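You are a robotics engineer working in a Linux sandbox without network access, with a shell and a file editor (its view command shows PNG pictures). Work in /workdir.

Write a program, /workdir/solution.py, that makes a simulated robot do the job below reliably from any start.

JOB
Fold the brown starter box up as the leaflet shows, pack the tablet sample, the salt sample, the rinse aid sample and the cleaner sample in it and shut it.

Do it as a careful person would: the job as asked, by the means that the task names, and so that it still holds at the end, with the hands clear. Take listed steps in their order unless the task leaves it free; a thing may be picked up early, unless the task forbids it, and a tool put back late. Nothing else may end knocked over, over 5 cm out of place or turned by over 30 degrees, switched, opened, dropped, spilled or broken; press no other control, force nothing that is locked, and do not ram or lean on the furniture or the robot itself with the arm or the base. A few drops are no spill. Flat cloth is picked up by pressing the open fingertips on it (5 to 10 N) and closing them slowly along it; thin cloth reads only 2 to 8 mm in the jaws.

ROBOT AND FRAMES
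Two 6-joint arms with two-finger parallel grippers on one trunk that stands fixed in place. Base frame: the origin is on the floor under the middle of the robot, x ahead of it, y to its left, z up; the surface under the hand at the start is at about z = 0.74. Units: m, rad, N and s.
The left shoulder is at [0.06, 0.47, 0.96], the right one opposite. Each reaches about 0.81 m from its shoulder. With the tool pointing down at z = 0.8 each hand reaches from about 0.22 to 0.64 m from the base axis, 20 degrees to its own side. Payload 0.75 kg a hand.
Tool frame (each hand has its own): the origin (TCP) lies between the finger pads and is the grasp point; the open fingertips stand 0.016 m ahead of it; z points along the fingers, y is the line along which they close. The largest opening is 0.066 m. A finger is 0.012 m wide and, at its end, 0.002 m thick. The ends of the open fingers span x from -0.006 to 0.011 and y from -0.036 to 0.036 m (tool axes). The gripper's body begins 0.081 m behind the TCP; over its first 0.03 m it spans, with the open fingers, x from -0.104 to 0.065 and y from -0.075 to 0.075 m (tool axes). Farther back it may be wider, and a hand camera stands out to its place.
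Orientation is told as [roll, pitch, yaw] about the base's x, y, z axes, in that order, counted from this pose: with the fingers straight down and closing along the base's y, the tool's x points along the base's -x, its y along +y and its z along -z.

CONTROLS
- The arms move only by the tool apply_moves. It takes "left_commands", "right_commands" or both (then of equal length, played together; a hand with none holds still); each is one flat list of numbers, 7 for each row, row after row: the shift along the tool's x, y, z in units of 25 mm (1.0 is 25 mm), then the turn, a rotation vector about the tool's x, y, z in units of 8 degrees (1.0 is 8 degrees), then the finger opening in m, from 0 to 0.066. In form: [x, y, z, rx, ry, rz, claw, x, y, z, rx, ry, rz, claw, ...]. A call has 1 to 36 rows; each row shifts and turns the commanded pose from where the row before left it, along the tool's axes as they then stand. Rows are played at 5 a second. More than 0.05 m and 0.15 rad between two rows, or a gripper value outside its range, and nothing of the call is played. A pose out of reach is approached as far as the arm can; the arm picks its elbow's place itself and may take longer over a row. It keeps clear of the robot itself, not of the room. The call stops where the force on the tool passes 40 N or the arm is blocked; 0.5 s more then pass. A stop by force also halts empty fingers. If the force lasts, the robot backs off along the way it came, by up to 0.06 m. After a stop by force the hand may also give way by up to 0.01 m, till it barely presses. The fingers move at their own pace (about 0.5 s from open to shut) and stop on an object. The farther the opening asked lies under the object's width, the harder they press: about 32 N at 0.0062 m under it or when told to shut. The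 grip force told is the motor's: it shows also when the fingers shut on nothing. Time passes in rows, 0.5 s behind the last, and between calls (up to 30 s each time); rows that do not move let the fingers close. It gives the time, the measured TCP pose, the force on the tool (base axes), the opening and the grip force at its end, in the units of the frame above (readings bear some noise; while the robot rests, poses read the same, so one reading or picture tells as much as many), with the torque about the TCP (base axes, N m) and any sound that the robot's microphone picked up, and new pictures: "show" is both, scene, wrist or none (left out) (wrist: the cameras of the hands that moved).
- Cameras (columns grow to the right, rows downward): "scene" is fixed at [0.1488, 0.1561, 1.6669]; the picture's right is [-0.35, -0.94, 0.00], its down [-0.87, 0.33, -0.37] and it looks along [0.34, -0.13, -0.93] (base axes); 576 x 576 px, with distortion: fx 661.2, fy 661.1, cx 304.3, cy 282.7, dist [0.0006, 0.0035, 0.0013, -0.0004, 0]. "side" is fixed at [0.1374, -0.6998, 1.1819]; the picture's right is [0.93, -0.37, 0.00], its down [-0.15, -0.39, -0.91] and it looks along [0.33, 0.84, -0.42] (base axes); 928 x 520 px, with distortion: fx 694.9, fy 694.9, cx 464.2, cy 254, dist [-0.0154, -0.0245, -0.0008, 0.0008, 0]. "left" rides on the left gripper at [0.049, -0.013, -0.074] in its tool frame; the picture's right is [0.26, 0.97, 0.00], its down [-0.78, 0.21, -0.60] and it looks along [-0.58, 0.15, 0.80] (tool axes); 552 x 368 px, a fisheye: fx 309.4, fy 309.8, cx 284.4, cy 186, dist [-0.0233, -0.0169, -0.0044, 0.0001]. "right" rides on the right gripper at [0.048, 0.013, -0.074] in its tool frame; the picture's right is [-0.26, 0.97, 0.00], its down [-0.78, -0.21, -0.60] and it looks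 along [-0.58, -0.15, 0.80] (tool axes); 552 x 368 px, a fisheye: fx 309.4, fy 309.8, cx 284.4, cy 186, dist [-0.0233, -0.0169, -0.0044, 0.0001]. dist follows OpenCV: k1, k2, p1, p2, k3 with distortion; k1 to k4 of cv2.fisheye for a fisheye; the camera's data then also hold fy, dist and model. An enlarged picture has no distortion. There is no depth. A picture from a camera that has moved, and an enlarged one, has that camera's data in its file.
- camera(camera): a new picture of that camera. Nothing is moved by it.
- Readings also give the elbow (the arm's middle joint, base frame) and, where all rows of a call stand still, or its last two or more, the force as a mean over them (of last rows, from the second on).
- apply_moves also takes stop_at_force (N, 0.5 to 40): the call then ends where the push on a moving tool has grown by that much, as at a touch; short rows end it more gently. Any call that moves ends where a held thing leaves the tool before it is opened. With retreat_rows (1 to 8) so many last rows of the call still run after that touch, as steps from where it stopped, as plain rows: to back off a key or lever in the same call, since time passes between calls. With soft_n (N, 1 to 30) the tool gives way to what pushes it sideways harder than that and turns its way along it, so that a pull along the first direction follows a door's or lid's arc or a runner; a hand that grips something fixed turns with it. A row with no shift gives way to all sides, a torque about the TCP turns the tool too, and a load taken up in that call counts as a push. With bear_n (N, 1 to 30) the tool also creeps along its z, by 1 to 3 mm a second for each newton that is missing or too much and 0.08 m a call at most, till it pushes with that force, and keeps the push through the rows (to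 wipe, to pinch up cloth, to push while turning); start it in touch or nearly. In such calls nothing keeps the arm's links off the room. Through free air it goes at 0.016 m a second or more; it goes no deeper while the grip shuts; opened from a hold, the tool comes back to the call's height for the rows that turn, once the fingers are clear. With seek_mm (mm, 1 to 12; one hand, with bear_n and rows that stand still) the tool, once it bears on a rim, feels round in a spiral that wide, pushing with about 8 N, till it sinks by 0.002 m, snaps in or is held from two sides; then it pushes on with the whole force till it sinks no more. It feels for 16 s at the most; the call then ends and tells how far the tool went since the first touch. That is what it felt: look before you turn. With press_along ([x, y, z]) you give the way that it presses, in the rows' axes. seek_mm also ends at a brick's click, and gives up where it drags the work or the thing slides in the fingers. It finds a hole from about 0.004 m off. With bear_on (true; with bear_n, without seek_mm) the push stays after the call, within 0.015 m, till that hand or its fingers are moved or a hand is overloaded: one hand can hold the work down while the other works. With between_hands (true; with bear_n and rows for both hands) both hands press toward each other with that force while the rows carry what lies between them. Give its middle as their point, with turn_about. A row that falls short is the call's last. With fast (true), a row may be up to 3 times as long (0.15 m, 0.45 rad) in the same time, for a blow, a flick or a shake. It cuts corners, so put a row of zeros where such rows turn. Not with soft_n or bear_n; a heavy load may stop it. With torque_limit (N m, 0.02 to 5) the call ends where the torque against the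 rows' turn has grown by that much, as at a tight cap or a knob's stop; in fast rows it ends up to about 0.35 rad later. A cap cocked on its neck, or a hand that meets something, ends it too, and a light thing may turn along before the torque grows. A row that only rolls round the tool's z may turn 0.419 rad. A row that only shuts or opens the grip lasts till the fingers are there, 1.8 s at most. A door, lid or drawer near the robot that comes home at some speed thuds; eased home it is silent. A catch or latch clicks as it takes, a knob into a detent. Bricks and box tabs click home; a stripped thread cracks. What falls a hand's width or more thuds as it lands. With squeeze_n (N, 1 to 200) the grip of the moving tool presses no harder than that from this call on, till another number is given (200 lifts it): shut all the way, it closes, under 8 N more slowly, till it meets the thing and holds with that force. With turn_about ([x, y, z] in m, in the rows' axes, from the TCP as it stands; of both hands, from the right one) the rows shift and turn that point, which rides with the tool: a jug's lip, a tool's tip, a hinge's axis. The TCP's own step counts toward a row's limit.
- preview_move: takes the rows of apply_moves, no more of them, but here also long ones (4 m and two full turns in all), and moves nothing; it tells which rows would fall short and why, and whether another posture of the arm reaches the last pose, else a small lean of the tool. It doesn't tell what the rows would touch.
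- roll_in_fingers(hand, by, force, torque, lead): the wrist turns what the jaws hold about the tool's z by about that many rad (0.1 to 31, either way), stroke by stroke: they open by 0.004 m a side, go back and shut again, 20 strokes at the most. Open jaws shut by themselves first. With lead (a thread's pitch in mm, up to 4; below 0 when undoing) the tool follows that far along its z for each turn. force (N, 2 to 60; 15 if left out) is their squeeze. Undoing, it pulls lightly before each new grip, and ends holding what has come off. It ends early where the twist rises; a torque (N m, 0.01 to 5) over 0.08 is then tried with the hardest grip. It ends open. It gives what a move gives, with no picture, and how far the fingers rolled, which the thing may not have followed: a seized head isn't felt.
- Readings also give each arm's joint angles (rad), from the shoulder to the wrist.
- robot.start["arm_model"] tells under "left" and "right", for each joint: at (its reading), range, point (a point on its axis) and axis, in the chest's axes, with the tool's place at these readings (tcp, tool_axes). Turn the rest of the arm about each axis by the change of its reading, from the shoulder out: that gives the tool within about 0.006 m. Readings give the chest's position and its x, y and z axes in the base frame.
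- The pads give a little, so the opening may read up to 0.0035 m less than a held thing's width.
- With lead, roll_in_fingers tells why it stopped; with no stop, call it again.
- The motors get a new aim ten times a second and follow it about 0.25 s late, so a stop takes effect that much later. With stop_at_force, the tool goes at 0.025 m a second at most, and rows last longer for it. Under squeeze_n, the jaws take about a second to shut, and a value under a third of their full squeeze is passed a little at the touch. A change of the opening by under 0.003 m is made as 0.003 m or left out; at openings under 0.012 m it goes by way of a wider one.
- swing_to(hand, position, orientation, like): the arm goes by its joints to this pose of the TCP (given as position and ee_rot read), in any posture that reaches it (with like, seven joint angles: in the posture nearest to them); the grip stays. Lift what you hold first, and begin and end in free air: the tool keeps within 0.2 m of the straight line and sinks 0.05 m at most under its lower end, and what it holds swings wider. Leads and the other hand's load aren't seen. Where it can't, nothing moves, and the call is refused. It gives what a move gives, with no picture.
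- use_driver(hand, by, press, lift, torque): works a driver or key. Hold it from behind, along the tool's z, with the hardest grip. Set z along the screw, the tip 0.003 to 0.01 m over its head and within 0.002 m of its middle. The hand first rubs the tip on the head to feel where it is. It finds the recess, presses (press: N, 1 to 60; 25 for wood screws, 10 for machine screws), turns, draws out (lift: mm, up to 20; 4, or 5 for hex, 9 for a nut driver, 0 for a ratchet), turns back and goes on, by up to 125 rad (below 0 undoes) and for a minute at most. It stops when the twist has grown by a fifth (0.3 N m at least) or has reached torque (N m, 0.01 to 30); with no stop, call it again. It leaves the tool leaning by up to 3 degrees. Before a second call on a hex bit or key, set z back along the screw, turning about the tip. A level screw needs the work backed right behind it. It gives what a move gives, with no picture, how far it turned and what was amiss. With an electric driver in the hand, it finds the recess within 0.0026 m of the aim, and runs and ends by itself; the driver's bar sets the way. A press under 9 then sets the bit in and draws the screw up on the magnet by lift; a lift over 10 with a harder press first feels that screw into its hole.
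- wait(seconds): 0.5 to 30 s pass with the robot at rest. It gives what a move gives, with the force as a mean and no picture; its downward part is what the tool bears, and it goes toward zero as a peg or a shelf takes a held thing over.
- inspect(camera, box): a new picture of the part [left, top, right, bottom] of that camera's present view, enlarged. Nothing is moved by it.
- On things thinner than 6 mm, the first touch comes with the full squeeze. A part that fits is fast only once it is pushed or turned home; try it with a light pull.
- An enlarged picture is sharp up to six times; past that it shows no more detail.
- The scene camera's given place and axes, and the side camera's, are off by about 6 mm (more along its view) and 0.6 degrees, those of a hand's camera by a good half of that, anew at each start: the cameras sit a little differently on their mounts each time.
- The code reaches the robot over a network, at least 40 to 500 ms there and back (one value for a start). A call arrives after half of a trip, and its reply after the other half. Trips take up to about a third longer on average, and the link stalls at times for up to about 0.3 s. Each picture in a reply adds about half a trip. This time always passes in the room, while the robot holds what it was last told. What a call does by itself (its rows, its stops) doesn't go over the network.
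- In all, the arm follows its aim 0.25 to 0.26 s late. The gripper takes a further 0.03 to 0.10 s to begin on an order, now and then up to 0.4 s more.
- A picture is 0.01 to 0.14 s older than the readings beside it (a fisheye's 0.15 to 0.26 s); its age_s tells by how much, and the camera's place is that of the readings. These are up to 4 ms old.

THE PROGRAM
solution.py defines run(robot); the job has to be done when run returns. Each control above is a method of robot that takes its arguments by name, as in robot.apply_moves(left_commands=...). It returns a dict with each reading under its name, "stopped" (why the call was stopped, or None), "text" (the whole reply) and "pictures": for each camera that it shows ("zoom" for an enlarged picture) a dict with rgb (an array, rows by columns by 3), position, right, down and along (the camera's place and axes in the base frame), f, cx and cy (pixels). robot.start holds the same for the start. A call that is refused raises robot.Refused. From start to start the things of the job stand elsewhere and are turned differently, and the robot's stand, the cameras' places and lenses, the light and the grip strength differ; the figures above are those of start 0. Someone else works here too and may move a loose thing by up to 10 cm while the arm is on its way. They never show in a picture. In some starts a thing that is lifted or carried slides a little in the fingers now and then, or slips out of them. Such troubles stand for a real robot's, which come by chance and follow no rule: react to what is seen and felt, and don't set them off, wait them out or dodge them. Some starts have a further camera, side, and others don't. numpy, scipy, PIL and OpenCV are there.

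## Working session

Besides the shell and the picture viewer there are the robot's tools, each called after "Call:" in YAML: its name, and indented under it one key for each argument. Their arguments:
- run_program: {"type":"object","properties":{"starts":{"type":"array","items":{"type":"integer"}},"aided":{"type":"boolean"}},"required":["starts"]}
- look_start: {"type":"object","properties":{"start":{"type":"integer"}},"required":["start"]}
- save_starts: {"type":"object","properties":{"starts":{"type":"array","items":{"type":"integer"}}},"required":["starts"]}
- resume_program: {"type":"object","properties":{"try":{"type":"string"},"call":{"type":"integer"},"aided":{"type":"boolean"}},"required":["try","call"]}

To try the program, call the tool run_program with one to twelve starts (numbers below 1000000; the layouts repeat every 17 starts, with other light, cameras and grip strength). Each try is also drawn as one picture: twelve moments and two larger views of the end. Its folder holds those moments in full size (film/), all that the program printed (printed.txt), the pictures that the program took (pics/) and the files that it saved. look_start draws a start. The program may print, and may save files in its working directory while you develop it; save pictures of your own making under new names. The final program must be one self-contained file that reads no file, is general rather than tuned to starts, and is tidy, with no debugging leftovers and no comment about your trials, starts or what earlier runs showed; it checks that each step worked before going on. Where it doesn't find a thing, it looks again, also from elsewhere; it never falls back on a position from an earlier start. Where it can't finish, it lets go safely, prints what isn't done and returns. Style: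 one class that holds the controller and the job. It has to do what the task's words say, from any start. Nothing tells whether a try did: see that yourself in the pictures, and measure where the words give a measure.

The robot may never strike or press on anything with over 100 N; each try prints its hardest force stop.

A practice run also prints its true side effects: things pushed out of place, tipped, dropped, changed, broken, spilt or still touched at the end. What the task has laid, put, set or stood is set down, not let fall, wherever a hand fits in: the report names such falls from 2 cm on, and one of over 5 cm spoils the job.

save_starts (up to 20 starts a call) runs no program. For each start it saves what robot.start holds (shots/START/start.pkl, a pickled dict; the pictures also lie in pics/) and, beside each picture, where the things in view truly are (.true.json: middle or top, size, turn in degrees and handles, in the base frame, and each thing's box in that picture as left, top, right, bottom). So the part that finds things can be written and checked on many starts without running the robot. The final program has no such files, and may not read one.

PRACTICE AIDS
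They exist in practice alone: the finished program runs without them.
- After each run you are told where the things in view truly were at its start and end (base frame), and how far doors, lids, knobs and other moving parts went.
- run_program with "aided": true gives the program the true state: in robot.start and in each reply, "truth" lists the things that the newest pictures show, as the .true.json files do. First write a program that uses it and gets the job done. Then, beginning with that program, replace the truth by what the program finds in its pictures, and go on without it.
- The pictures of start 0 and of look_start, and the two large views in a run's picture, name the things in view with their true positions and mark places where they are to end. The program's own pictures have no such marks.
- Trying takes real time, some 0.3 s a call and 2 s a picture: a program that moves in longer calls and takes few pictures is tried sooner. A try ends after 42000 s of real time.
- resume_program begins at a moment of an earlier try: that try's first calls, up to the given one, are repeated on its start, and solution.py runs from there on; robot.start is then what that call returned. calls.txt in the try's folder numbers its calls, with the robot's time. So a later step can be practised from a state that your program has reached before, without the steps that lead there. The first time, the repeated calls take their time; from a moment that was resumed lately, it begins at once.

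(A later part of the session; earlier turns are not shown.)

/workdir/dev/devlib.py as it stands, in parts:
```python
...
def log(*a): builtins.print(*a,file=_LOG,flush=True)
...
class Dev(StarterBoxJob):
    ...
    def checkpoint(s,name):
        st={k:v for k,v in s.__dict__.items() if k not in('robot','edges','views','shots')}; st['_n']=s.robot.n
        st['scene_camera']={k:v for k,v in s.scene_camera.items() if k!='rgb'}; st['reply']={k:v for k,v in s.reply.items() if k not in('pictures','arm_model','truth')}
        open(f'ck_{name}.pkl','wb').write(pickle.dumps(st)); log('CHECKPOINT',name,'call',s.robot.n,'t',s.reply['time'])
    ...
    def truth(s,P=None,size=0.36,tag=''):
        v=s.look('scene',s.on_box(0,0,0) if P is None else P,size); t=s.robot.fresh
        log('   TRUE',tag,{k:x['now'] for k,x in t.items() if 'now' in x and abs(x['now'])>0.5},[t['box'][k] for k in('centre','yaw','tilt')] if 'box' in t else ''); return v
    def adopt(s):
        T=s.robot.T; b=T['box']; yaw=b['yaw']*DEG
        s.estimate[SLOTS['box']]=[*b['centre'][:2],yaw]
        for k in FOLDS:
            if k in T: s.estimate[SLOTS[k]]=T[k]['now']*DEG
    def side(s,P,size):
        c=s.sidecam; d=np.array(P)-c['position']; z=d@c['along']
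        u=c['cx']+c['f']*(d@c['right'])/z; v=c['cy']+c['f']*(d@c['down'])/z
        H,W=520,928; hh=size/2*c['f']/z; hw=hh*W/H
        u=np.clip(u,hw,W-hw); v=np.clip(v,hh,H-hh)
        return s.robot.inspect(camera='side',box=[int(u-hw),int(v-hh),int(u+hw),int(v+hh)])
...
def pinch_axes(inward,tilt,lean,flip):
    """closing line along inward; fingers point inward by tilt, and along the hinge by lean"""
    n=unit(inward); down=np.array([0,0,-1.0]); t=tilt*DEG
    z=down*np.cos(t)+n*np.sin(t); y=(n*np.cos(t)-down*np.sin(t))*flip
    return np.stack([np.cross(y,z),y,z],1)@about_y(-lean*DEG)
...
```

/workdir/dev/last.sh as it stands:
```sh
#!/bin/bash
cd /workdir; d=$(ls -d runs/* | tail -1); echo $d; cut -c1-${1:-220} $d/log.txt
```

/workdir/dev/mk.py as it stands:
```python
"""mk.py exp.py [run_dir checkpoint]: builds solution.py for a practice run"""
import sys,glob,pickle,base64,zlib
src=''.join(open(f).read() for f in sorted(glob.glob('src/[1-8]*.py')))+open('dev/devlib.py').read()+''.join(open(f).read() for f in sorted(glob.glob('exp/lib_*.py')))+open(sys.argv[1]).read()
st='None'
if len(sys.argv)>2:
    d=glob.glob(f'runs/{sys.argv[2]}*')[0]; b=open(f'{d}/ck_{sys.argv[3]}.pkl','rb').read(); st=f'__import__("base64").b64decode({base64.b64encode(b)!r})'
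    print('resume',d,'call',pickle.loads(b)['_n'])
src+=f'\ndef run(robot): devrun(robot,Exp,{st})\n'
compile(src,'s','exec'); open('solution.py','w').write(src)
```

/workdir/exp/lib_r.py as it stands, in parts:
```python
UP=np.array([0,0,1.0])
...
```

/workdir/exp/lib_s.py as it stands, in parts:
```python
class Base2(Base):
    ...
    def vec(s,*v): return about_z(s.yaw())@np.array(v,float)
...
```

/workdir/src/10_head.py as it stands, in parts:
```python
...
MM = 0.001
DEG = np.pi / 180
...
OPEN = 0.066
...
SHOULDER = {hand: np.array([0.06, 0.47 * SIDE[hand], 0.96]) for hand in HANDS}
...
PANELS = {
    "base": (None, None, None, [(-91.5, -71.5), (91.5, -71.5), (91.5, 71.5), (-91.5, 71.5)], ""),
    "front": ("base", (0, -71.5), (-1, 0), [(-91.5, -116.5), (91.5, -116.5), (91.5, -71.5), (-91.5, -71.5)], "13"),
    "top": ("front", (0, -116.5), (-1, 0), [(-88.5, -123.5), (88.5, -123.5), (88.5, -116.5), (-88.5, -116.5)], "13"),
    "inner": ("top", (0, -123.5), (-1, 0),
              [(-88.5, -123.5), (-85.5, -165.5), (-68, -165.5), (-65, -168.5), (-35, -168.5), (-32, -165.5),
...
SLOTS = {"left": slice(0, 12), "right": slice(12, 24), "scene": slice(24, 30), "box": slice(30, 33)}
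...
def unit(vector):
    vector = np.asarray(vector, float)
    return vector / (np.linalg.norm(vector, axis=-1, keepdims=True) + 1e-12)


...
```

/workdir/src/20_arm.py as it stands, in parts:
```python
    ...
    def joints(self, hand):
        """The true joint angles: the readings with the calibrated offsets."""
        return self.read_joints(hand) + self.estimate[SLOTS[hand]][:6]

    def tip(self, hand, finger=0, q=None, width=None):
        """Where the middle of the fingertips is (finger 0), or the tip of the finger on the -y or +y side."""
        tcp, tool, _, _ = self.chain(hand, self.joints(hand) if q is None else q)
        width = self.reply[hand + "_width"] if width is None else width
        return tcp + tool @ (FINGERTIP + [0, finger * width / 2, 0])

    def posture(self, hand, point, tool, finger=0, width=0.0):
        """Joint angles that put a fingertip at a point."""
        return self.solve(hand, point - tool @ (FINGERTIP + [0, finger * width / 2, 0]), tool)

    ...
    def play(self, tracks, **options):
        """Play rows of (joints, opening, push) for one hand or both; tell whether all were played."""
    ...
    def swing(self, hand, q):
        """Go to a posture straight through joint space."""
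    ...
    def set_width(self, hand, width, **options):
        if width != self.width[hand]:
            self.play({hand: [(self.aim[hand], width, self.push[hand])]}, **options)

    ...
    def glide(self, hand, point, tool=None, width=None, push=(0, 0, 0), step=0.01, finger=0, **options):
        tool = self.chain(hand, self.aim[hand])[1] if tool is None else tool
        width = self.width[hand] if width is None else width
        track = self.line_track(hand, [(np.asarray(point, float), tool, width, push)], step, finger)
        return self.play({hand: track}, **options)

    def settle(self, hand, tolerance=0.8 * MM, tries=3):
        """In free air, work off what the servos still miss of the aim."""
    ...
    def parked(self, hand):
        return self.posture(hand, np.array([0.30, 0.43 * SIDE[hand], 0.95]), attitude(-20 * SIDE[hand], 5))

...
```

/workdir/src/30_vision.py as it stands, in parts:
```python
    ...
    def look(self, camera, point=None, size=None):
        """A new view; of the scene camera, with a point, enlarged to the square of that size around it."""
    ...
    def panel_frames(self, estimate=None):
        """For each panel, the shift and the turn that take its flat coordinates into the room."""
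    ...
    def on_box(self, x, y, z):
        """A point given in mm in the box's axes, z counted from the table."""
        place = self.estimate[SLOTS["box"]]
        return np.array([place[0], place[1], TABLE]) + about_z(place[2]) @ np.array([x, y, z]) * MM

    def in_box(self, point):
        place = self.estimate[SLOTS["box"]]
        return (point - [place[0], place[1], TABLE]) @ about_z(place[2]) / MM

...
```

```bash
cd /workdir && cat >> exp/lib_s.py <<'EOF'
    def angle(s,name,P=None):
        if P is None:
            sh,ax=s.panel_frames()[name]; P=sh+ax@np.r_[np.mean(PANELS[name][3],0),0]*MM
        s.look('scene',P,.2); s.adopt() if 'box' in s.robot.fresh else None
        if name in s.robot.fresh: s.estimate[SLOTS[name]]=s.robot.T[name]['now']*DEG; return s.robot.T[name]['now']
        return float('nan')
    def flick(s,h,name,Hb,nb,L,lean=8,N=7,P=9,top=32,rows=4,phi0=-2.6,slack=.007):
        H=s.on_box(*Hb,1.5); n=s.vec(*nb,0); d=min(0.066-L-slack,.02)
        flip=min((1,-1),key=lambda f:abs(s.posture(h,H,pinch_axes(n,-15,0,f))[5])); f=flip
        sg=1 if pinch_axes(n,0,10,flip)[:,2]@(H-SHOULDER[h])>pinch_axes(n,0,-10,flip)[:,2]@(H-SHOULDER[h]) else -1
        ax=lambda phi: pinch_axes(n,-phi,lean*sg,flip)
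        I=H+n*d+UP*(.0015+abs(ax(0)[2]@np.array([4.8,0,.4]))*MM)
        Q=lambda p,phi,w: s.posture(h,p,ax(phi),f,w)
        if np.linalg.norm(s.tip(h)-I)>.08: s.set_width(h,OPEN); s.swing(h,Q(I+UP*.07,-5,OPEN))
        s.glide(h,I+UP*.010,ax(-5),OPEN,finger=f); s.settle(h); w=L+d-.003
        s.play({h:[(Q(I+UP*z,-5,OPEN),OPEN,-UP*k) for z,k in((.006,0),(.004,.5),(.0027,1.5))]+[(Q(I+UP*.0025,-5,k),k,-UP*1.5) for k in np.linspace(OPEN,w,4)[1:]]},squeeze_n=N)
        a0=s.in_box(s.tip(h,-f)).round(1)
        s.play({h:[(Q(I+UP*z,p,w),w,-UP*k) for z,p,k in((.001,-4,3),(0,-3.2,6),(0,phi0,P))]})
        a1=s.in_box(s.tip(h,-f)).round(1); w=s.reply[h+'_width']
        s.play({h:[(Q(I,phi0,w-.001*k),w-.010,-UP*P) for k in (1,1.5,2)]}); a=(s.in_box(s.tip(h,f)).round(1),s.in_box(s.tip(h,-f)).round(1),s.reply[h+'_width'],s.reply[h+'_grip_force'])
        w=s.reply[h+'_width']
        s.play({h:[(Q(I,phi0+(top-phi0)*k,w-.004*k),w-.014,-UP*P) for k in np.linspace(0,1,rows+1)[1:]]})
        b=(s.in_box(s.tip(h,f)).round(1),s.reply[h+'_width'],s.reply[h+'_grip_force'],'F%.0f'%np.linalg.norm(s.reply[h+'_contact_force'])); w=s.reply[h+'_width']
        s.play({h:[(Q(I+UP*z,p,g),g,-UP*k) for z,p,k,g in((0,top,P*.6,min(w+.005,OPEN)),(0,top*.8,P*.3,min(w+.01,OPEN)),(.001,top*.6,0,OPEN),(.003,top*.4,0,OPEN),(.006,top*.2,0,OPEN),(.012,0,0,OPEN),(.03,0,0,OPEN))]})
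        r=s.angle(name); log(name,h,a0,a1,'|',*a,'|',*b,'=>',r); s.look('scene',s.on_box(0,0,0),.3); s.adopt()
        return r
EOF
cat > exp/e10.py <<'EOF'
class Exp(Base2):
    def main(s):
        for h,name,Hb,nb,L in(('left','side-',(-91.5,-40),(1,0),.045),('left','inner',(15,-123.5),(0,1),.042),('right','wing-',(-87,200),(1,0),.0375),('right','wing+',(87,200),(-1,0),.0375),('right','flap',(0,249.5),(0,-1),.0365)):
            for k in range(3):
                if s.flick(h,name,Hb,nb,L,phi0=(-2.6,-3.3,-2)[k])>4: break
            s.glide(h,s.tip(h)+UP*.05); s.swing(h,s.parked(h))
        s.truth(s.on_box(0,59,0),.5); s.checkpoint('flicked')
EOF
python3 dev/mk.py exp/e10.py 018 dragged
```

```text
resume runs/018_start3 call 181
```

Call:
resume_program:
  try: "018_start3"
  call: 181
  aided: true

```text
start 3: the program ran to its end; ended at 463 s after 139 calls; force stops 1, the hardest at 40 N; side effects: none; picture: runs/021_start3/film.png
truly, at the start (base frame, m): brown starter box middle [0.395, -0.025, 0.741], turned 179.0 degrees; tablet sample middle [0.606, -0.083, 0.749], turned 175.0 degrees; brown starter box inside top [0.395, -0.026, 0.743], turned 179.0 degrees; salt sample middle [0.604, 0.042, 0.749], turned -166.0 degrees; rinse aid sample middle [0.677, -0.167, 0.749], turned -104.0 degrees; cleaner sample middle [0.595, -0.258, 0.749], turned 136.0 degrees; brown starter box front wall middle [0.396, 0.07, 0.741], turned to -0.0 degrees (shut 90.0, open 0.0); brown starter box wall top middle [0.396, 0.096, 0.741], turned to -0.0 degrees (shut 90.0, open 0.0); brown starter box right front ear middle [0.282, 0.074, 0.741], turned to -0.0 degrees (shut 90.0, open 0.0); brown starter box lid middle [0.392, -0.208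, 0.741], turned to -0.0 degrees (shut 90.0, open 0.0); brown starter box inner wall middle [0.397, 0.121, 0.741], turned to 0.0 degrees (shut 90.0, open 0.0); brown starter box right side middle [0.28, -0.023, 0.741], turned to 0.0 degrees (shut 90.0, open 0.0); brown starter box lid flap middle [0.391, -0.292, 0.741], turned to 0.0 degrees (shut 90.0, open 0.0); brown starter box right lid wing middle [0.288, -0.209, 0.741], turned to 0.0 degrees (shut 90.0, open 0.0); brown starter box back wall middle [0.393, -0.119, 0.741], turned to -0.0 degrees (shut 90.0, open 0.0); brass hose adapter middle [0.358, 0.212, 0.759], turned -90.0 degrees
truly, at the end (base frame, m): brown starter box middle [0.38, -0.012, 0.742], turned -176.0 degrees; tablet sample middle [0.606, -0.083, 0.749], turned 175.0 degrees; brown starter box inside top [0.38, -0.014, 0.743], turned -176.0 degrees; salt sample middle [0.604, 0.042, 0.749], turned -166.0 degrees; rinse aid sample middle [0.677, -0.167, 0.749], turned -104.0 degrees; cleaner sample middle [0.595, -0.258, 0.749], turned 136.0 degrees; green flow restrictor middle [0.353, 0.33, 0.746], turned -90.0 degrees; inlet valve body middle [0.452, 0.44, 0.765], turned -90.0 degrees; yellow strainer middle [0.348, 0.275, 0.75], turned -90.0 degrees; brown starter box lid flap middle [0.398, -0.279, 0.743], turned to 4.4 degrees (shut 90.0, open 0.0); bamboo tray middle [0.423, -0.563, 0.751], turned -90.0 degrees; orange coil middle [0.446, 0.311, 0.755], turned -95.0 degrees; steel plunger middle [0.433, 0.588, 0.765], turned -90.0 degrees; brass hose adapter middle [0.358, 0.212, 0.759], turned -90.0 degrees; plunger block middle [0.433, 0.61, 0.748], turned -90.0 degrees; brown starter box right lid wing middle [0.289, -0.205,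 0.742], turned to 2.6 degrees (shut 90.0, open 0.0)
truly, parts that move: brown starter box front wall turns from 90 (shut) to 0 (open) degrees: -0 at the start, -0.1 to 0.1 on the way, -0 at the end; brown starter box wall top turns from 90 (shut) to 0 (open) degrees: -0 at the start, -0 to 27.1 on the way, 8.4 at the end; brown starter box right front ear turns from 90 (shut) to 0 (open) degrees: -0 at the start, -13.1 to -0 on the way, -13.1 at the end; brown starter box lid turns from 90 (shut) to 0 (open) degrees: -0 at the start, -0 to -0 on the way, 0 at the end; brown starter box inner wall turns from 90 (shut) to 0 (open) degrees: 0 at the start, -0.1 to 21.2 on the way, 5 at the end; brown starter box right side turns from 90 (shut) to 0 (open) degrees: 0 at the start, 0 to 86.9 on the way, 86.5 at the end; brown starter box lid flap turns from 90 (shut) to 0 (open) degrees: 0 at the start, 0 to 4.4 on the way, 4.4 at the end; brown starter box right lid wing turns from 90 (shut) to 0 (open) degrees: 0 at the start, 0 to 2.6 on the way, 2.6 at the end
```

```bash
cd /workdir && dev/last.sh 190
```

```text
runs/021_start3
side- left [-137.3  -42.2   -0.6] [-136.5  -43.3   -0.1] | [-79.7 -43.2   1.9] [-136.1  -43.5   -0.1] 0.0564 7.5 | [-80.5 -43.    3. ] 0.043 0.0 F15 => 0.0
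side- left [-135.2  -42.5   -0.6] [-134.8  -43.1   -1. ] | [-80.7 -43.    1.8] [-134.3  -43.1   -0.8] 0.0536 7.5 | [-81.3 -43.3   2.9] 0.0396 0.0 F15 => 0.5
side- left [-135.4  -42.3   -0.7] [-135.6  -42.8    0.2] | [-81.1 -42.6   1.9] [-135.2  -42.9    0.8] 0.0541 7.5 | [-81.9 -42.6   3. ] 0.0389 0.0 F15 => 0.1
inner left [  14.1 -169.4   -0.1] [  13.8 -167.1   -0. ] | [  13.1 -110.8    2. ] [  13.7 -163.7    0.1] 0.0529 9.6 | [  12.7 -108.7    2.5] 0.0506 8.6 F31 => 1.6
inner left [  14.8 -168.7   -0.1] [  14.5 -168.7   -0.3] | [  13.8 -113.4    2. ] [  14.4 -164.9   -0.4] 0.0515 12.8 | [  12.3 -109.     2.5] 0.0495 6.0 F32 => 3.0
inner left [  15.1 -168.7   -0.4] [  14.6 -166.9    0.2] | [  14.5 -110.9    2.1] [  14.8 -163.8    0.4] 0.0529 8.7 | [  13.3 -107.4    2.5] 0.0504 6.2 F32 => 5.0
wing- right [-122.5  202.3   -0.8] [-122.1  202.7   -0.6] | [-68.1 202.8   1.9] [-121.7  202.9    0. ] 0.0536 9.0 | [-68.5 202.5   3.1] 0.0409 0.1 F6 => 0.1
wing- right [-122.1  202.7   -0.6] [-120.8  202.4   -0.9] | [-68.4 202.5   1.9] [-120.3  202.4   -0.7] 0.052 5.8 | [-68.6 202.6   3.2] 0.0398 0.2 F7 => 0.3
wing- right [-122.1  201.7   -0.8] [-122.1  202.     0.4] | [-68.1 202.1   2.1] [-121.5  202.1    0.5] 0.0534 7.6 | [-69.5 201.5   3.1] 0.0398 0.0 F7 => 0.1
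   TEXT call 276 right hand out of reach, approached as far as the arm can: row 6 (row 6: the arm would meet the robot's body; short by 0.004 m and 0.0 rad)
   TEXT call 277 right hand out of reach, approached as far as the arm can: row 1 (row 1: the arm would meet the robot's body; short by 0.013 m and 0.017 rad)
   TEXT call 278 right hand out of reach, approached as far as the arm can: row 1 (row 1: the arm would meet the robot's body; short by 0.017 m and 0.017 rad)
   TEXT call 279 right hand out of reach, approached as far as the arm can: row 1 (row 1: the arm would meet the robot's body; short by 0.021 m and 0.07 rad)
   STOP call 280 stopped in row 4 (right hand): the force on the tool passed its limit at 40 N (the readings are from after the stop); the commanded pose is now the me
wing+ right [134.6 200.1  11.3] [129.5 199.8  10.4] | [ 77.7 200.8  14.5] [125.7 201.   10.4] 0.0481 0.0 | [ 81.2 204.    2.9] 0.0361 0.0 F6 => 0.3
wing+ right [128.8 199.5  -0.9] [128.6 199.8  -0. ] | [ 73.8 199.4   2.4] [128.4 199.7  -0.1] 0.0547 6.8 | [ 73.7 199.7   3. ] 0.0403 0.0 F22 => 0.3
wing+ right [133.4 200.8   0.1] [127.4 199.3   1.1] | [ 74.7 198.4   2.5] [118.2 199.3   1.1] 0.0435 0.0 | [ 74.8 199.    3.1] 0.0281 0.0 F20 => 2.6
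flap right [  1.3 288.3  -0.6] [  2.  285.3   0.1] | [  1.6 231.3   2.1] [  2.  284.8   0.2] 0.0536 8.4 | [  1.9 231.4   3. ] 0.0398 0.1 F20 => 4.4
   TRUE  {'flap': 4.4, 'wing+': 2.6} [[0.38, -0.012, 0.742], -176.0, 0]
CHECKPOINT flicked call 320 t 462.9
```

```bash
cd /workdir && cat > exp/e10.py <<'EOF'
class Exp(Base2):
    def trial(s,h,Hb,nb,L,slant,N,d,P=9,top=8,phi0=-3.0):
        H=s.on_box(*Hb,1.5); n=s.vec(*nb,0)
        flip=min((1,-1),key=lambda f:abs(s.posture(h,H,pinch_axes(n,-15,0,f))[5])); f=flip
        sl=lambda l: np.degrees(np.arcsin(pinch_axes(n,0,l,flip)[2]@unit([4.8,0,.4])))
        lean=min(np.arange(-30,30,.5),key=lambda l:abs(sl(l)-slant))
        ax=lambda phi: pinch_axes(n,-phi,lean,flip)
        I=H+n*d+UP*(.0015+abs(ax(0)[2]@np.array([4.8,0,.4]))*MM)
        Q=lambda p,phi,w: s.posture(h,p,ax(phi),f,w)
        if np.linalg.norm(s.tip(h)-I)>.08: s.set_width(h,OPEN); s.swing(h,Q(I+UP*.07,-5,OPEN))
        s.glide(h,I+UP*.010,ax(-5),OPEN,finger=f); s.settle(h); w=L+d-.005
        s.play({h:[(Q(I+UP*z,-5,OPEN),OPEN,-UP*k) for z,k in((.006,0),(.004,.5),(.0027,1.5))]+[(Q(I+UP*.0025,-5,k),k,-UP*1.5) for k in np.linspace(OPEN,w,4)[1:]]
              +[(Q(I+UP*z,p,w),w,-UP*k) for z,p,k in((.001,-4,3),(0,-3.2,6),(0,phi0,P))]},squeeze_n=N)
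        w=s.reply[h+'_width']
        s.play({h:[(Q(I,phi0,w-.001*k),w-.012,-UP*P) for k in (1,1.5,2,2)]}); out=[(s.in_box(s.tip(h,f)).round(1),s.in_box(s.tip(h,-f)).round(1))]
        wg=lambda:'%.1f/%.0f'%(s.reply[h+'_width']*1e3,s.reply[h+'_grip_force']); out.append(wg())
        w=s.reply[h+'_width']
        s.play({h:[(Q(I,phi0+(top-phi0)*k,w),w-.012,-UP*P) for k in (.33,.66,1)]}); out.append(wg())
        for k in range(4):
            if s.reply[h+'_width']<w-.008: break
            s.reply=s.robot.wait(seconds=1); out.append(wg())
        log('slant',slant,'lean',lean,'N',N,'d',d,*out[0],*out[1:])
        s.play({h:[(Q(I+UP*z,p,g),g,-UP*k) for z,p,k,g in((0,top,P*.6,min(w+.005,OPEN)),(0,top*.8,P*.3,min(w+.01,OPEN)),(.001,top*.6,0,OPEN),(.003,top*.4,0,OPEN),(.006,top*.2,0,OPEN),(.012,0,0,OPEN))]})
        s.look('scene',s.on_box(0,0,0),.3); s.adopt()
    def main(s):
        for slant,N,d in((0,4,.015),(0,8,.015),(0,14,.015),(12,4,.015),(12,8,.015),(12,14,.015),(-12,4,.015),(-12,8,.015),(-12,14,.015),(0,8,.006),(12,8,.006),(0,8,.022)):
            s.trial('right',(0,249.5),(0,-1),.0365,slant,N,d)
EOF
python3 dev/mk.py exp/e10.py 018 dragged
```

```text
resume runs/018_start3 call 181
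```

Call:
resume_program:
  try: "018_start3"
  call: 181
  aided: true

```text
start 3: the program ran to its end; ended at 472 s after 135 calls; force stops 0; side effects: none; picture: runs/022_start3/film.png
truly, at the start (base frame, m): brown starter box middle [0.395, -0.025, 0.741], turned 179.0 degrees; tablet sample middle [0.606, -0.083, 0.749], turned 175.0 degrees; brown starter box inside top [0.395, -0.026, 0.743], turned 179.0 degrees; salt sample middle [0.604, 0.042, 0.749], turned -166.0 degrees; rinse aid sample middle [0.677, -0.167, 0.749], turned -104.0 degrees; cleaner sample middle [0.595, -0.258, 0.749], turned 136.0 degrees; brown starter box front wall middle [0.396, 0.07, 0.741], turned to -0.0 degrees (shut 90.0, open 0.0); brown starter box wall top middle [0.396, 0.096, 0.741], turned to -0.0 degrees (shut 90.0, open 0.0); brown starter box right front ear middle [0.282, 0.074, 0.741], turned to -0.0 degrees (shut 90.0, open 0.0); brown starter box lid middle [0.392, -0.208, 0.741], turned to -0.0 degrees (shut 90.0, open 0.0); brown starter box inner wall middle [0.397, 0.121, 0.741], turned to 0.0 degrees (shut 90.0, open 0.0); brown starter box right side middle [0.28, -0.023, 0.741], turned to 0.0 degrees (shut 90.0, open 0.0); brown starter box lid flap middle [0.391, -0.292, 0.741], turned to 0.0 degrees (shut 90.0, open 0.0); brown starter box right lid wing middle [0.288, -0.209, 0.741], turned to 0.0 degrees (shut 90.0, open 0.0); brown starter box back wall middle [0.393, -0.119, 0.741], turned to -0.0 degrees (shut 90.0, open 0.0); brass hose adapter middle [0.358, 0.212, 0.759], turned -90.0 degrees
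truly, at the end (base frame, m): brown starter box middle [0.371, 0.07, 0.742], turned -179.0 degrees; tablet sample middle [0.606, -0.083, 0.749], turned 175.0 degrees; brown starter box inside top [0.371, 0.069, 0.743], turned -179.0 degrees; salt sample middle [0.604, 0.042, 0.749], turned -166.0 degrees; rinse aid sample middle [0.677, -0.167, 0.749], turned -104.0 degrees; cleaner sample middle [0.595, -0.258, 0.749], turned 136.0 degrees; brown starter box lid flap middle [0.378, -0.197, 0.742], turned to 0.1 degrees (shut 90.0, open 0.0); brown starter box lid middle [0.376, -0.113, 0.741], turned to 0.0 degrees (shut 90.0, open 0.0); brown starter box right lid wing middle [0.272, -0.118, 0.742], turned to 0.1 degrees (shut 90.0, open 0.0); brown starter box left lid wing middle [0.48, -0.113, 0.742], turned to 0.1 degrees (shut 90.0, open 0.0); brown starter box back wall middle [0.374, -0.024, 0.742], turned to -0.0 degrees (shut 90.0, open 0.0); brown starter box right back ear middle [0.275, -0.025, 0.764], turned to -13.1 degrees (shut 90.0, open 0.0); brown starter box left back ear middle [0.487, -0.02, 0.742], turned to 0.0 degrees (shut 90.0, open 0.0); green flow restrictor middle [0.353, 0.33, 0.746], turned -90.0 degrees; inlet valve body middle [0.452, 0.44, 0.765], turned -90.0 degrees; yellow strainer middle [0.347, 0.279, 0.75], turned -88.0 degrees
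truly, parts that move: brown starter box front wall turns from 90 (shut) to 0 (open) degrees: -0 at the start, -0 to -0 on the way, -0 at the end; brown starter box wall top turns from 90 (shut) to 0 (open) degrees: -0 at the start, -0 to -0 on the way, -0 at the end; brown starter box right front ear turns from 90 (shut) to 0 (open) degrees: -0 at the start, -0 to -0 on the way, -0 at the end; brown starter box lid turns from 90 (shut) to 0 (open) degrees: -0 at the start, -0 to -0 on the way, 0 at the end; brown starter box inner wall turns from 90 (shut) to 0 (open) degrees: 0 at the start, 0 to 0 on the way, 0 at the end; brown starter box right side turns from 90 (shut) to 0 (open) degrees: 0 at the start, 0 to 86.9 on the way, 86.7 at the end; brown starter box lid flap turns from 90 (shut) to 0 (open) degrees: 0 at the start, 0 to 14.7 on the way, 0.1 at the end; brown starter box right lid wing turns from 90 (shut) to 0 (open) degrees: 0 at the start, 0 to 0.1 on the way, 0.1 at the end
```

```bash
cd /workdir && dev/last.sh 190
```

```text
runs/022_start3
slant 0 lean -5.0 N 4 d 0.015 [  0.9 237.1   1.9] [  1.  285.2  -0.1] 48.1/3 36.6/0
slant 0 lean -5.0 N 8 d 0.015 [ -1.4 241.3   1.6] [ -1.5 285.8  -0.3] 44.6/9 44.2/8 44.2/7 44.2/7 44.2/7 44.2/7
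slant 0 lean -5.0 N 14 d 0.015 [ -0.8 240.    1.7] [ -1.  285.8  -0.2] 45.8/12 45.3/12 45.1/12 45.1/12 45.1/12 45.1/11
slant 12 lean -17.0 N 4 d 0.015 [ -0.5 235.7   2.5] [ -1.4 286.2   0.3] 50.6/5 48.3/0 38.2/0
slant 12 lean -17.0 N 8 d 0.015 [  0.5 237.1   2.5] [ -0.5 285.5   0.4] 48.5/9 47.8/7 47.8/7 47.8/7 47.8/7 47.8/7
slant 12 lean -17.0 N 14 d 0.015 [ -1.6 240.    2.5] [ -2.4 285.4   0.5] 45.5/12 45.1/12 45.1/12 45.1/12 45.1/12 45.1/12
slant -12 lean 7.0 N 4 d 0.015 [ -1.7 240.9   2.2] [ -1.  285.2   0. ] 44.4/4 43.9/2 43.9/2 43.9/2 43.9/2 43.9/2
slant -12 lean 7.0 N 8 d 0.015 [  0.6 238.    2.1] [  0.9 286.3  -0. ] 48.3/10 47.6/7 47.6/7 47.6/7 47.6/8 47.6/8
slant -12 lean 7.0 N 14 d 0.015 [  0.5 238.1   2.2] [  0.9 284.2   0.2] 46.2/12 45.5/12 45.5/12 45.5/12 45.5/12 45.5/11
slant 0 lean -5.0 N 8 d 0.006 [ -1.4 245.    1.9] [ -1.7 286.4  -0.1] 41.4/6 40.9/9 40.9/10 40.9/9 40.9/9 40.9/9
slant 12 lean -17.0 N 8 d 0.006 [ -2.4 245.1   2.6] [ -3.3 286.9   0.5] 41.9/6 41.4/9 41.4/10 41.4/10 41.4/9 41.4/9
slant 0 lean -5.0 N 8 d 0.022 [ -1.4 231.2   1.7] [ -1.6 284.7  -0.7] 53.6/10 40.9/0
```

```bash
cd /workdir && python3 - <<'EOF'
p='exp/lib_s.py'; t=open(p).read()
t=t.replace("d=min(0.066-L-slack,.02)","d=min(0.066-L-slack,.017)").replace("for k in (1,1.5,2)]}); a=","for k in (1,1.5,2,2)]}); a=")
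t=t.replace("if np.linalg.norm(s.tip(h)-I)>.08: s.set_width(h,OPEN); s.swing(h,Q(I+UP*.07,-5,OPEN))\n        s.glide(h,I+UP*.010,ax(-5),OPEN,finger=f); s.settle(h); w=L+d-.003","if np.linalg.norm(s.tip(h)-I)>.08: s.set_width(h,OPEN); s.swing(h,Q(I+UP*.07,-5,OPEN))\n        s.glide(h,I+UP*.010,ax(-5),OPEN,finger=f); s.settle(h); w=L+d-.003")
open(p,'w').write(t)
EOF
cat > exp/e10.py <<'EOF'
class Exp(Base2):
    def main(s):
        for h,name,Hb,nb,L in(('left','side-',(-91.5,-40),(1,0),.045),('right','wing-',(-87,200),(1,0),.0375),('right','flap',(0,249.5),(0,-1),.0365),('right','wing+',(87,180),(-1,0),.0375)):
            for k in range(3):
                if s.flick(h,name,Hb,nb,L,N=(13,16,11)[k],P=10,phi0=-3,rows=7)>8: break
            s.glide(h,s.tip(h)+UP*.05); s.swing(h,s.parked(h))
        s.truth(s.on_box(0,59,0),.5); s.checkpoint('flicked')
EOF
python3 dev/mk.py exp/e10.py 018 dragged
```

```text
resume runs/018_start3 call 181
```

Call:
resume_program:
  try: "018_start3"
  call: 181
  aided: true

```text
start 3: the program ran to its end; ended at 394 s after 78 calls; force stops 0; side effects: none; picture: runs/023_start3/film.png
truly, at the start (base frame, m): brown starter box middle [0.395, -0.025, 0.741], turned 179.0 degrees; tablet sample middle [0.606, -0.083, 0.749], turned 175.0 degrees; brown starter box inside top [0.395, -0.026, 0.743], turned 179.0 degrees; salt sample middle [0.604, 0.042, 0.749], turned -166.0 degrees; rinse aid sample middle [0.677, -0.167, 0.749], turned -104.0 degrees; cleaner sample middle [0.595, -0.258, 0.749], turned 136.0 degrees; brown starter box front wall middle [0.396, 0.07, 0.741], turned to -0.0 degrees (shut 90.0, open 0.0); brown starter box wall top middle [0.396, 0.096, 0.741], turned to -0.0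 degrees (shut 90.0, open 0.0); brown starter box right front ear middle [0.282, 0.074, 0.741], turned to -0.0 degrees (shut 90.0, open 0.0); brown starter box lid middle [0.392, -0.208, 0.741], turned to -0.0 degrees (shut 90.0, open 0.0); brown starter box inner wall middle [0.397, 0.121, 0.741], turned to 0.0 degrees (shut 90.0, open 0.0); brown starter box right side middle [0.28, -0.023, 0.741], turned to 0.0 degrees (shut 90.0, open 0.0); brown starter box lid flap middle [0.391, -0.292, 0.741], turned to 0.0 degrees (shut 90.0, open 0.0); brown starter box right lid wing middle [0.288, -0.209, 0.741], turned to 0.0 degrees (shut 90.0, open 0.0); brown starter box back wall middle [0.393, -0.119, 0.741], turned to -0.0 degrees (shut 90.0, open 0.0); brass hose adapter middle [0.358, 0.212, 0.759], turned -90.0 degrees
truly, at the end (base frame, m): brown starter box middle [0.324, 0.0, 0.742], turned -180.0 degrees; tablet sample middle [0.606, -0.083, 0.749], turned 175.0 degrees; brown starter box inside top [0.324, -0.002, 0.743], turned -180.0 degrees; salt sample middle [0.604, 0.042, 0.749], turned -166.0 degrees; rinse aid sample middle [0.677, -0.167, 0.749], turned -104.0 degrees; cleaner sample middle [0.595, -0.258, 0.749], turned 136.0 degrees; green flow restrictor middle [0.353, 0.33, 0.746], turned -90.0 degrees; inlet valve body middle [0.452, 0.44, 0.765], turned -90.0 degrees; yellow strainer middle [0.348, 0.275, 0.75], turned -90.0 degrees; brown starter box lid flap middle [0.325, -0.267, 0.747], turned to 18.5 degrees (shut 90.0, open 0.0); orange coil middle [0.446, 0.311, 0.755], turned -95.0 degrees; bamboo tray middle [0.423, -0.563, 0.751], turned -90.0 degrees; steel plunger middle [0.433, 0.588, 0.765], turned -90.0 degrees; brass hose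 adapter middle [0.358, 0.212, 0.759], turned -90.0 degrees; plunger block middle [0.433, 0.61, 0.748], turned -90.0 degrees; blue coil middle [0.446, 0.229, 0.755], turned -83.0 degrees
truly, parts that move: brown starter box front wall turns from 90 (shut) to 0 (open) degrees: -0 at the start, -0 to 0.2 on the way, 0.1 at the end; brown starter box wall top turns from 90 (shut) to 0 (open) degrees: -0 at the start, -0 to -0 on the way, -0 at the end; brown starter box right front ear turns from 90 (shut) to 0 (open) degrees: -0 at the start, -0 to -0 on the way, -0 at the end; brown starter box lid turns from 90 (shut) to 0 (open) degrees: -0 at the start, -0 to -0 on the way, 0 at the end; brown starter box inner wall turns from 90 (shut) to 0 (open) degrees: 0 at the start, 0 to 0 on the way, -0 at the end; brown starter box right side turns from 90 (shut) to 0 (open) degrees: 0 at the start, 0 to 86.9 on the way, 86.5 at the end; brown starter box lid flap turns from 90 (shut) to 0 (open) degrees: 0 at the start, 0 to 45.9 on the way, 18.5 at the end; brown starter box right lid wing turns from 90 (shut) to 0 (open) degrees: 0 at the start, 0 to 0.2 on the way, 0.2 at the end
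EXC
```

```bash
cd /workdir && dev/last.sh 190
```

```text
runs/023_start3
side- left [-136.6  -42.3   -0.6] [-136.6  -42.6   -0.5] | [-81.8 -42.9   1.9] [-136.   -43.    -0.3] 0.0543 12.5 | [-83.7 -42.5   2.9] 0.0398 0.0 F17 => 0.1
side- left [-137.   -42.5   -0.7] [-136.9  -43.3   -0.3] | [-86.4 -44.2   2. ] [-133.9  -44.6    0.2] 0.0476 6.7 | [-86.  -47.1   2.4] 0.0322 0.0 F18 => 0.0
side- left [-137.   -43.    -0.5] [-136.8  -43.5   -0.3] | [-80.7 -43.4   2.1] [-136.4  -43.5   -0. ] 0.0557 9.0 | [-80.7 -43.4   3.2] 0.043 0.1 F17 => 0.1
wing- right [-121.7  202.3   -0.8] [-121.8  202.3   -0.5] | [-70.8 202.6   2.2] [-121.1  202.4   -0.2] 0.0504 10.9 | [-72.2 201.9   3.2] 0.0361 0.1 F6 => 0.1
wing- right [-120.8  201.7   -0.6] [-121.3  201.5   -0.8] | [-75.7 203.1   2.1] [-119.1  202.9    0.2] 0.0435 4.2 | [-75.7 204.9   3.3] 0.0281 0.0 F10 => 0.8
wing- right [-122.9  202.4   -0.5] [-122.4  202.3   -0.4] | [-71.1 202.5   2.1] [-121.7  202.3   -0.3] 0.0506 9.8 | [-72.3 201.5   3.4] 0.0354 0.2 F8 => 0.2
flap right [  0.9 284.5   0.1] [  0.9 284.7   0.1] | [  0.3 233.5   2.5] [  0.8 284.2   0.2] 0.0508 11.3 | [ -0.1 235.5   3.5] 0.0444 7.8 F28 => 18.5
Traceback (most recent call last):
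  File "solution.py", line 755, in devrun
    try: d.main()
         ~~~~~~^^
  File "solution.py", line 932, in main
    if s.flick(h,name,Hb,nb,L,N=(13,16,11)[k],P=10,phi0=-3,rows=7)>8: break
       ~~~~~~~^^^^^^^^^^^^^^^^^^^^^^^^^^^^^^^^^^^^^^^^^^^^^^^^^^^^
  File "solution.py", line 915, in flick
    if np.linalg.norm(s.tip(h)-I)>.08: s.set_width(h,OPEN); s.swing(h,Q(I+UP*.07,-5,OPEN))
                                                            ~~~~~~~^^^^^^^^^^^^^^^^^^^^^^^
  File "solution.py", line 282, in swing
    self.reply = self.robot.swing_to(hand=hand, position=place.tolist(), orientation=angles.tolist(),
                 ~~~~~~~~~~~~~~~~~~~^^^^^^^^^^^^^^^^^^^^^^^^^^^^^^^^^^^^^^^^^^^^^^^^^^^^^^^^^^^^^^^^^
  File "solution.py", line 700, in f
    r=getattr(s.r,k)(**a); s.n+=1
Refused: it found no way there; nothing moved
```

```bash
cd /workdir && cat > exp/e10.py <<'EOF'
class Exp(Base2):
    def main(s):
        h='left'; H=s.on_box(-91.5,-40,1.5); n=s.vec(1,0,0); L=.045; lean=8; N=12; P=10; d=.015; phi0=-3
        flip=min((1,-1),key=lambda f:abs(s.posture(h,H,pinch_axes(n,-15,0,f))[5])); f=flip
        sg=1 if pinch_axes(n,0,10,flip)[:,2]@(H-SHOULDER[h])>pinch_axes(n,0,-10,flip)[:,2]@(H-SHOULDER[h]) else -1
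        ax=lambda phi: pinch_axes(n,-phi,lean*sg,flip)
        I=H+n*d+UP*(.0015+abs(ax(0)[2]@np.array([4.8,0,.4]))*MM)
        Q=lambda p,phi,w: s.posture(h,p,ax(phi),f,w)
        def see(tag):
            s.side(s.on_box(-108,-40,10),.06); s.look('scene',H,.2); r=s.reply
            log(tag,s.in_box(s.tip(h,f)).round(1),s.in_box(s.tip(h,-f)).round(1),'%.1f/%.0f'%(r[h+'_width']*1e3,r[h+'_grip_force']),np.degrees(s.joints(h)-s.aim[h]).round(1),r[h+'_contact_force'],r[h+'_wrist_torque'],s.robot.T['side-']['now'],s.robot.T['box']['centre'][:2])
        s.set_width(h,OPEN); s.swing(h,Q(I+UP*.07,-5,OPEN))
        s.glide(h,I+UP*.010,ax(-5),OPEN,finger=f); s.settle(h); w=L+d-.003
        s.play({h:[(Q(I+UP*z,-5,OPEN),OPEN,-UP*k) for z,k in((.006,0),(.004,.5),(.0027,1.5))]+[(Q(I+UP*.0025,-5,k),k,-UP*1.5) for k in np.linspace(OPEN,w,4)[1:]]
              +[(Q(I+UP*z,p,w),w,-UP*k) for z,p,k in((.001,-4,3),(0,-3.2,6),(0,phi0,P))]},squeeze_n=N); see('press')
        w=s.reply[h+'_width']
        s.play({h:[(Q(I,phi0,w-.001*k),w-.012,-UP*P) for k in (1,1.5,2,2)]}); see('squeeze')
        for p in (-1,1,3,5,7,9,11,14,17,20):
            w=s.reply[h+'_width']
            s.play({h:[(Q(I,p,w),w-.010,-UP*P)]}); see('phi%d'%p)
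            if s.reply[h+'_width']<w-.005: break
EOF
python3 dev/mk.py exp/e10.py 018 dragged
```

```text
resume runs/018_start3 call 181
```

Call:
resume_program:
  try: "018_start3"
  call: 181
  aided: true

```text
start 3: the program ran to its end; ended at 304 s after 36 calls; force stops 0; side effects: starter box is still touched; picture: runs/024_start3/film.png
truly, at the start (base frame, m): brown starter box middle [0.395, -0.025, 0.741], turned 179.0 degrees; tablet sample middle [0.606, -0.083, 0.749], turned 175.0 degrees; brown starter box inside top [0.395, -0.026, 0.743], turned 179.0 degrees; salt sample middle [0.604, 0.042, 0.749], turned -166.0 degrees; rinse aid sample middle [0.677, -0.167, 0.749], turned -104.0 degrees; cleaner sample middle [0.595, -0.258, 0.749], turned 136.0 degrees; brown starter box front wall middle [0.396, 0.07, 0.741], turned to -0.0 degrees (shut 90.0, open 0.0); brown starter box wall top middle [0.396, 0.096, 0.741], turned to -0.0 degrees (shut 90.0, open 0.0); brown starter box right front ear middle [0.282, 0.074, 0.741], turned to -0.0 degrees (shut 90.0, open 0.0); brown starter box lid middle [0.392, -0.208, 0.741], turned to -0.0 degrees (shut 90.0, open 0.0); brown starter box inner wall middle [0.397, 0.121, 0.741], turned to 0.0 degrees (shut 90.0, open 0.0); brown starter box right side middle [0.28, -0.023, 0.741], turned to 0.0 degrees (shut 90.0, open 0.0); brown starter box lid flap middle [0.391, -0.292, 0.741], turned to 0.0 degrees (shut 90.0, open 0.0); brown starter box right lid wing middle [0.288, -0.209, 0.741], turned to 0.0 degrees (shut 90.0, open 0.0); brown starter box back wall middle [0.393, -0.119, 0.741], turned to -0.0 degrees (shut 90.0, open 0.0); brass hose adapter middle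 [0.358, 0.212, 0.759], turned -90.0 degrees
truly, at the end (base frame, m): brown starter box middle [0.363, -0.003, 0.742], turned -178.0 degrees; tablet sample middle [0.606, -0.083, 0.749], turned 175.0 degrees; brown starter box inside top [0.363, -0.005, 0.743], turned -178.0 degrees; salt sample middle [0.604, 0.042, 0.749], turned -166.0 degrees; rinse aid sample middle [0.677, -0.167, 0.749], turned -104.0 degrees; cleaner sample middle [0.595, -0.258, 0.749], turned 136.0 degrees; brown starter box left side middle [0.477, 0.0, 0.742], turned to 0.9 degrees (shut 90.0, open 0.0); brown starter box left front ear middle [0.474, 0.097, 0.742], turned to 0.0 degrees (shut 90.0, open 0.0); brown starter box front wall middle [0.36, 0.091, 0.742], turned to 0.1 degrees (shut 90.0, open 0.0); brown starter box wall top middle [0.359, 0.117, 0.742], turned to -0.0 degrees (shut 90.0, open 0.0); brown starter box left back ear middle [0.48, -0.093, 0.742], turned to 0.0 degrees (shut 90.0, open 0.0); brown starter box inner wall middle [0.358, 0.142, 0.742], turned to -0.0 degrees (shut 90.0, open 0.0); brown starter box back wall middle [0.366, -0.098, 0.742], turned to -0.0 degrees (shut 90.0, open 0.0); blue coil middle [0.446, 0.229, 0.755], turned -83.0 degrees; brown starter box right side middle [0.27, -0.006, 0.764], turned to 86.8 degrees (shut 90.0, open 0.0); brass hose adapter middle [0.358, 0.212, 0.759], turned -90.0 degrees
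truly, parts that move: brown starter box front wall turns from 90 (shut) to 0 (open) degrees: -0 at the start, -0 to 0.1 on the way, 0.1 at the end; brown starter box wall top turns from 90 (shut) to 0 (open) degrees: -0 at the start, -0 to -0 on the way, -0 at the end; brown starter box right front ear turns from 90 (shut) to 0 (open) degrees: -0 at the start, -0 to -0 on the way, -0 at the end; brown starter box lid turns from 90 (shut) to 0 (open) degrees: -0 at the start, -0 to -0 on the way, -0 at the end; brown starter box inner wall turns from 90 (shut) to 0 (open) degrees: 0 at the start, 0 to 0 on the way, -0 at the end; brown starter box right side turns from 90 (shut) to 0 (open) degrees: 0 at the start, 0 to 86.9 on the way, 86.8 at the end; brown starter box lid flap turns from 90 (shut) to 0 (open) degrees: 0 at the start, 0 to 0 on the way, 0 at the end; brown starter box right lid wing turns from 90 (shut) to 0 (open) degrees: 0 at the start, 0 to 0 on the way, 0 at the end
```

```bash
cd /workdir && dev/last.sh 190
```

```text
runs/024_start3
press [-80.3 -43.2   1.9] [-137.   -43.3   -0.6] 56.8/0 [ 0.1  0.5 -0.8  1.   0.4 -0.2] [13.6, -13.5, 13.2] [0.19, 0.7, -0.03] 0.2 [0.363, -0.004]
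squeeze [-80.7 -43.9   1.9] [-135.7  -44.1   -0.4] 55.0/10 [ 0.2  0.4 -0.5  1.   0.3 -0.3] [10.8, -9.2, 13.0] [0.32, 0.53, -0.07] 0.2 [0.362, -0.003]
phi-1 [-80.5 -43.6   1.8] [-135.5  -43.8    1. ] 55.0/10 [ 0.3  0.6 -0.8  0.6  0.6 -0.1] [8.0, -7.9, 12.9] [0.08, 0.62, -0.03] 2.2 [0.362, -0.003]
phi1 [-80.8 -43.8   2. ] [-135.8  -44.     2.9] 55.0/10 [ 0.4  0.7 -1.   0.4  0.7  0. ] [7.1, -5.4, 13.1] [0.0, 0.57, -0.02] 4.4 [0.362, -0.003]
phi3 [-80.7 -43.8   2.1] [-135.3  -44.     4.7] 54.7/9 [ 0.5  0.7 -1.   0.1  0.9  0.2] [11.1, -10.1, 13.6] [0.2, 0.81, -0.02] 6.6 [0.362, -0.003]
phi5 [-80.7 -43.8   2.4] [-135.   -44.     7.1] 54.5/10 [ 0.5  0.4 -0.4  0.2  0.3  0.1] [2.9, -1.3, 13.1] [-0.18, 0.39, 0.02] 9.5 [0.362, -0.003]
phi7 [-80.8 -43.9   2.1] [-135.   -44.1    8.4] 54.5/10 [ 0.6  0.8 -1.3  0.1  1.2  0.2] [11.0, -10.3, 13.8] [0.38, 0.75, -0.01] 11.4 [0.362, -0.003]
phi9 [-80.7 -43.6   2.3] [-134.4  -43.9   10.6] 54.3/9 [ 0.6  0.5 -0.6 -0.1  0.5  0.3] [11.0, -10.0, 14.1] [0.31, 0.77, -0.09] 14.0 [0.362, -0.003]
phi11 [-80.6 -43.7   2.4] [-133.8  -44.1   12.1] 54.1/10 [ 0.7  0.6 -0.9 -0.6  0.9  0.5] [11.7, -9.5, 13.4] [0.27, 0.81, -0.09] 16.0 [0.362, -0.003]
phi14 [-81.9 -43.6   2.4] [-124.5  -44.1   12.2] 43.7/0 [ 0.4  0.5 -0.6 -0.7  1.2 -0. ] [-0.7, 3.4, 14.8] [-0.22, 0.18, 0.0] 0.9 [0.363, -0.003]
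```

```bash
cd /workdir && python3 - <<'EOF'
import glob,cv2,numpy as np
fs=[f for f in sorted(glob.glob('runs/024*/pics/*.png')) if cv2.imread(f).shape[1]>900]
ims=[cv2.imread(fs[k])[130:400,560:928] for k in (1,3,5,7,8,9)]
M=np.vstack([np.hstack(ims[:3]),np.hstack(ims[3:])]); M=(255*(M/255.)**.6).astype(np.uint8); cv2.imwrite('view/a.png',M)
EOF
```

```text
(no output)
```

View /workdir/view/a.png

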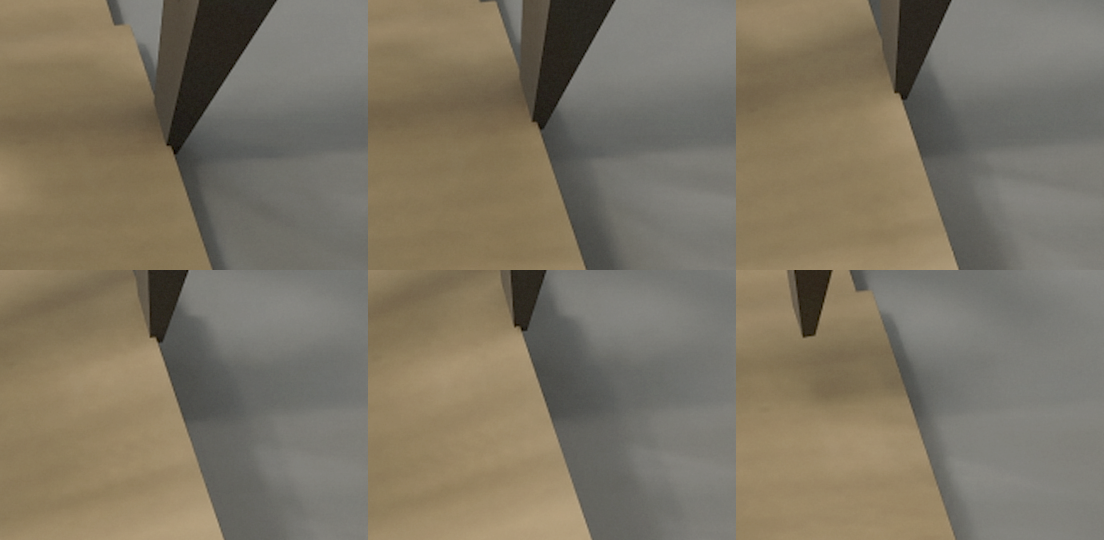

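```bash
cd /workdir && cat > exp/e10.py <<'EOF'
class Exp(Base2):
    def trial(s,h,name,Hb,nb,L,slant,N,d,P=10,phi0=-3.3,other=False):
        H=s.on_box(*Hb,1.5); n=s.vec(*nb,0)
        flip=min((1,-1),key=lambda f:abs(s.posture(h,H,pinch_axes(n,-15,0,f))[5]))*(-1 if other else 1); f=flip
        sl=lambda l: np.degrees(np.arcsin(pinch_axes(n,0,l,flip)[2]@unit([4.8,0,.4])))
        lean=min(np.arange(-30,30,.5),key=lambda l:abs(sl(l)-slant))
        ax=lambda phi: pinch_axes(n,-phi,lean,flip)
        I=H+n*d+UP*(.0015+abs(ax(0)[2]@np.array([4.8,0,.4]))*MM)
        Q=lambda p,phi,w: s.posture(h,p,ax(phi),f,w)
        if np.linalg.norm(s.tip(h)-I)>.08: s.set_width(h,OPEN); s.swing(h,Q(I+UP*.07,-5,OPEN))
        s.glide(h,I+UP*.010,ax(-5),OPEN,finger=f); s.settle(h); w=L+d-.002
        s.play({h:[(Q(I+UP*z,-5,OPEN),OPEN,-UP*k) for z,k in((.006,0),(.004,.5),(.0027,1.5))]+[(Q(I+UP*.0025,-5,k),k,-UP*1.5) for k in np.linspace(OPEN,w,4)[1:]]
              +[(Q(I+UP*z,p,w),w,-UP*k) for z,p,k in((.001,-4,3),(0,-3.5,6),(0,phi0,P))]},squeeze_n=N)
        w=s.reply[h+'_width']
        s.play({h:[(Q(I,phi0,w-.001*k),w-.012,-UP*P) for k in (1,1.5,2,2)]}); out=[s.in_box(s.tip(h,f)).round(1),s.in_box(s.tip(h,-f)).round(1)]
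        wg=lambda:'%.1f/%.0f'%(s.reply[h+'_width']*1e3,s.reply[h+'_grip_force']); out.append(wg()); phi=phi0; ok=True
        for p in (2,6,9,12,15,19,24,30):
            w=s.reply[h+'_width']
            s.play({h:[(Q(I,a,w),w-.010,-UP*P) for a in ((phi+p)/2,p)]}); out.append('%d:'%p+wg()); phi=p
            if s.reply[h+'_width']<w-.004 and s.reply[h+'_grip_force']<1.5: ok=False; break
        s.play({h:[(Q(I+UP*z,p,g),g,-UP*k) for z,p,k,g in((0,phi,P*.6,min(w+.005,OPEN)),(0,phi*.8,P*.3,min(w+.01,OPEN)),(.001,phi*.6,0,OPEN),(.003,phi*.4,0,OPEN),(.006,phi*.2,0,OPEN),(.012,0,0,OPEN))]})
        r=s.angle(name); log(name,'slant',slant,'lean',lean,'N',N,'d',d,*out,'=>',r)
        s.look('scene',s.on_box(0,0,0),.3); s.adopt(); return r>2.5
    def main(s):
        for slant,N,d in((-12,12,.015),(0,12,.015),(10,12,.015),(0,12,.005),(0,7,.015),(-25,12,.015)):
            if s.trial('right','wing-',(-87,200),(1,0),.0375,slant,N,d): break
        s.glide('right',s.tip('right')+UP*.05); s.swing('right',s.parked('right'))
        for slant,N,d in((0,12,.015),(0,12,.005),(-12,12,.005),(-12,7,.005)):
            if s.trial('left','side-',(-91.5,-40),(1,0),.045,slant,N,d): break
EOF
python3 dev/mk.py exp/e10.py 018 dragged
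```

```text
resume runs/018_start3 call 181
```

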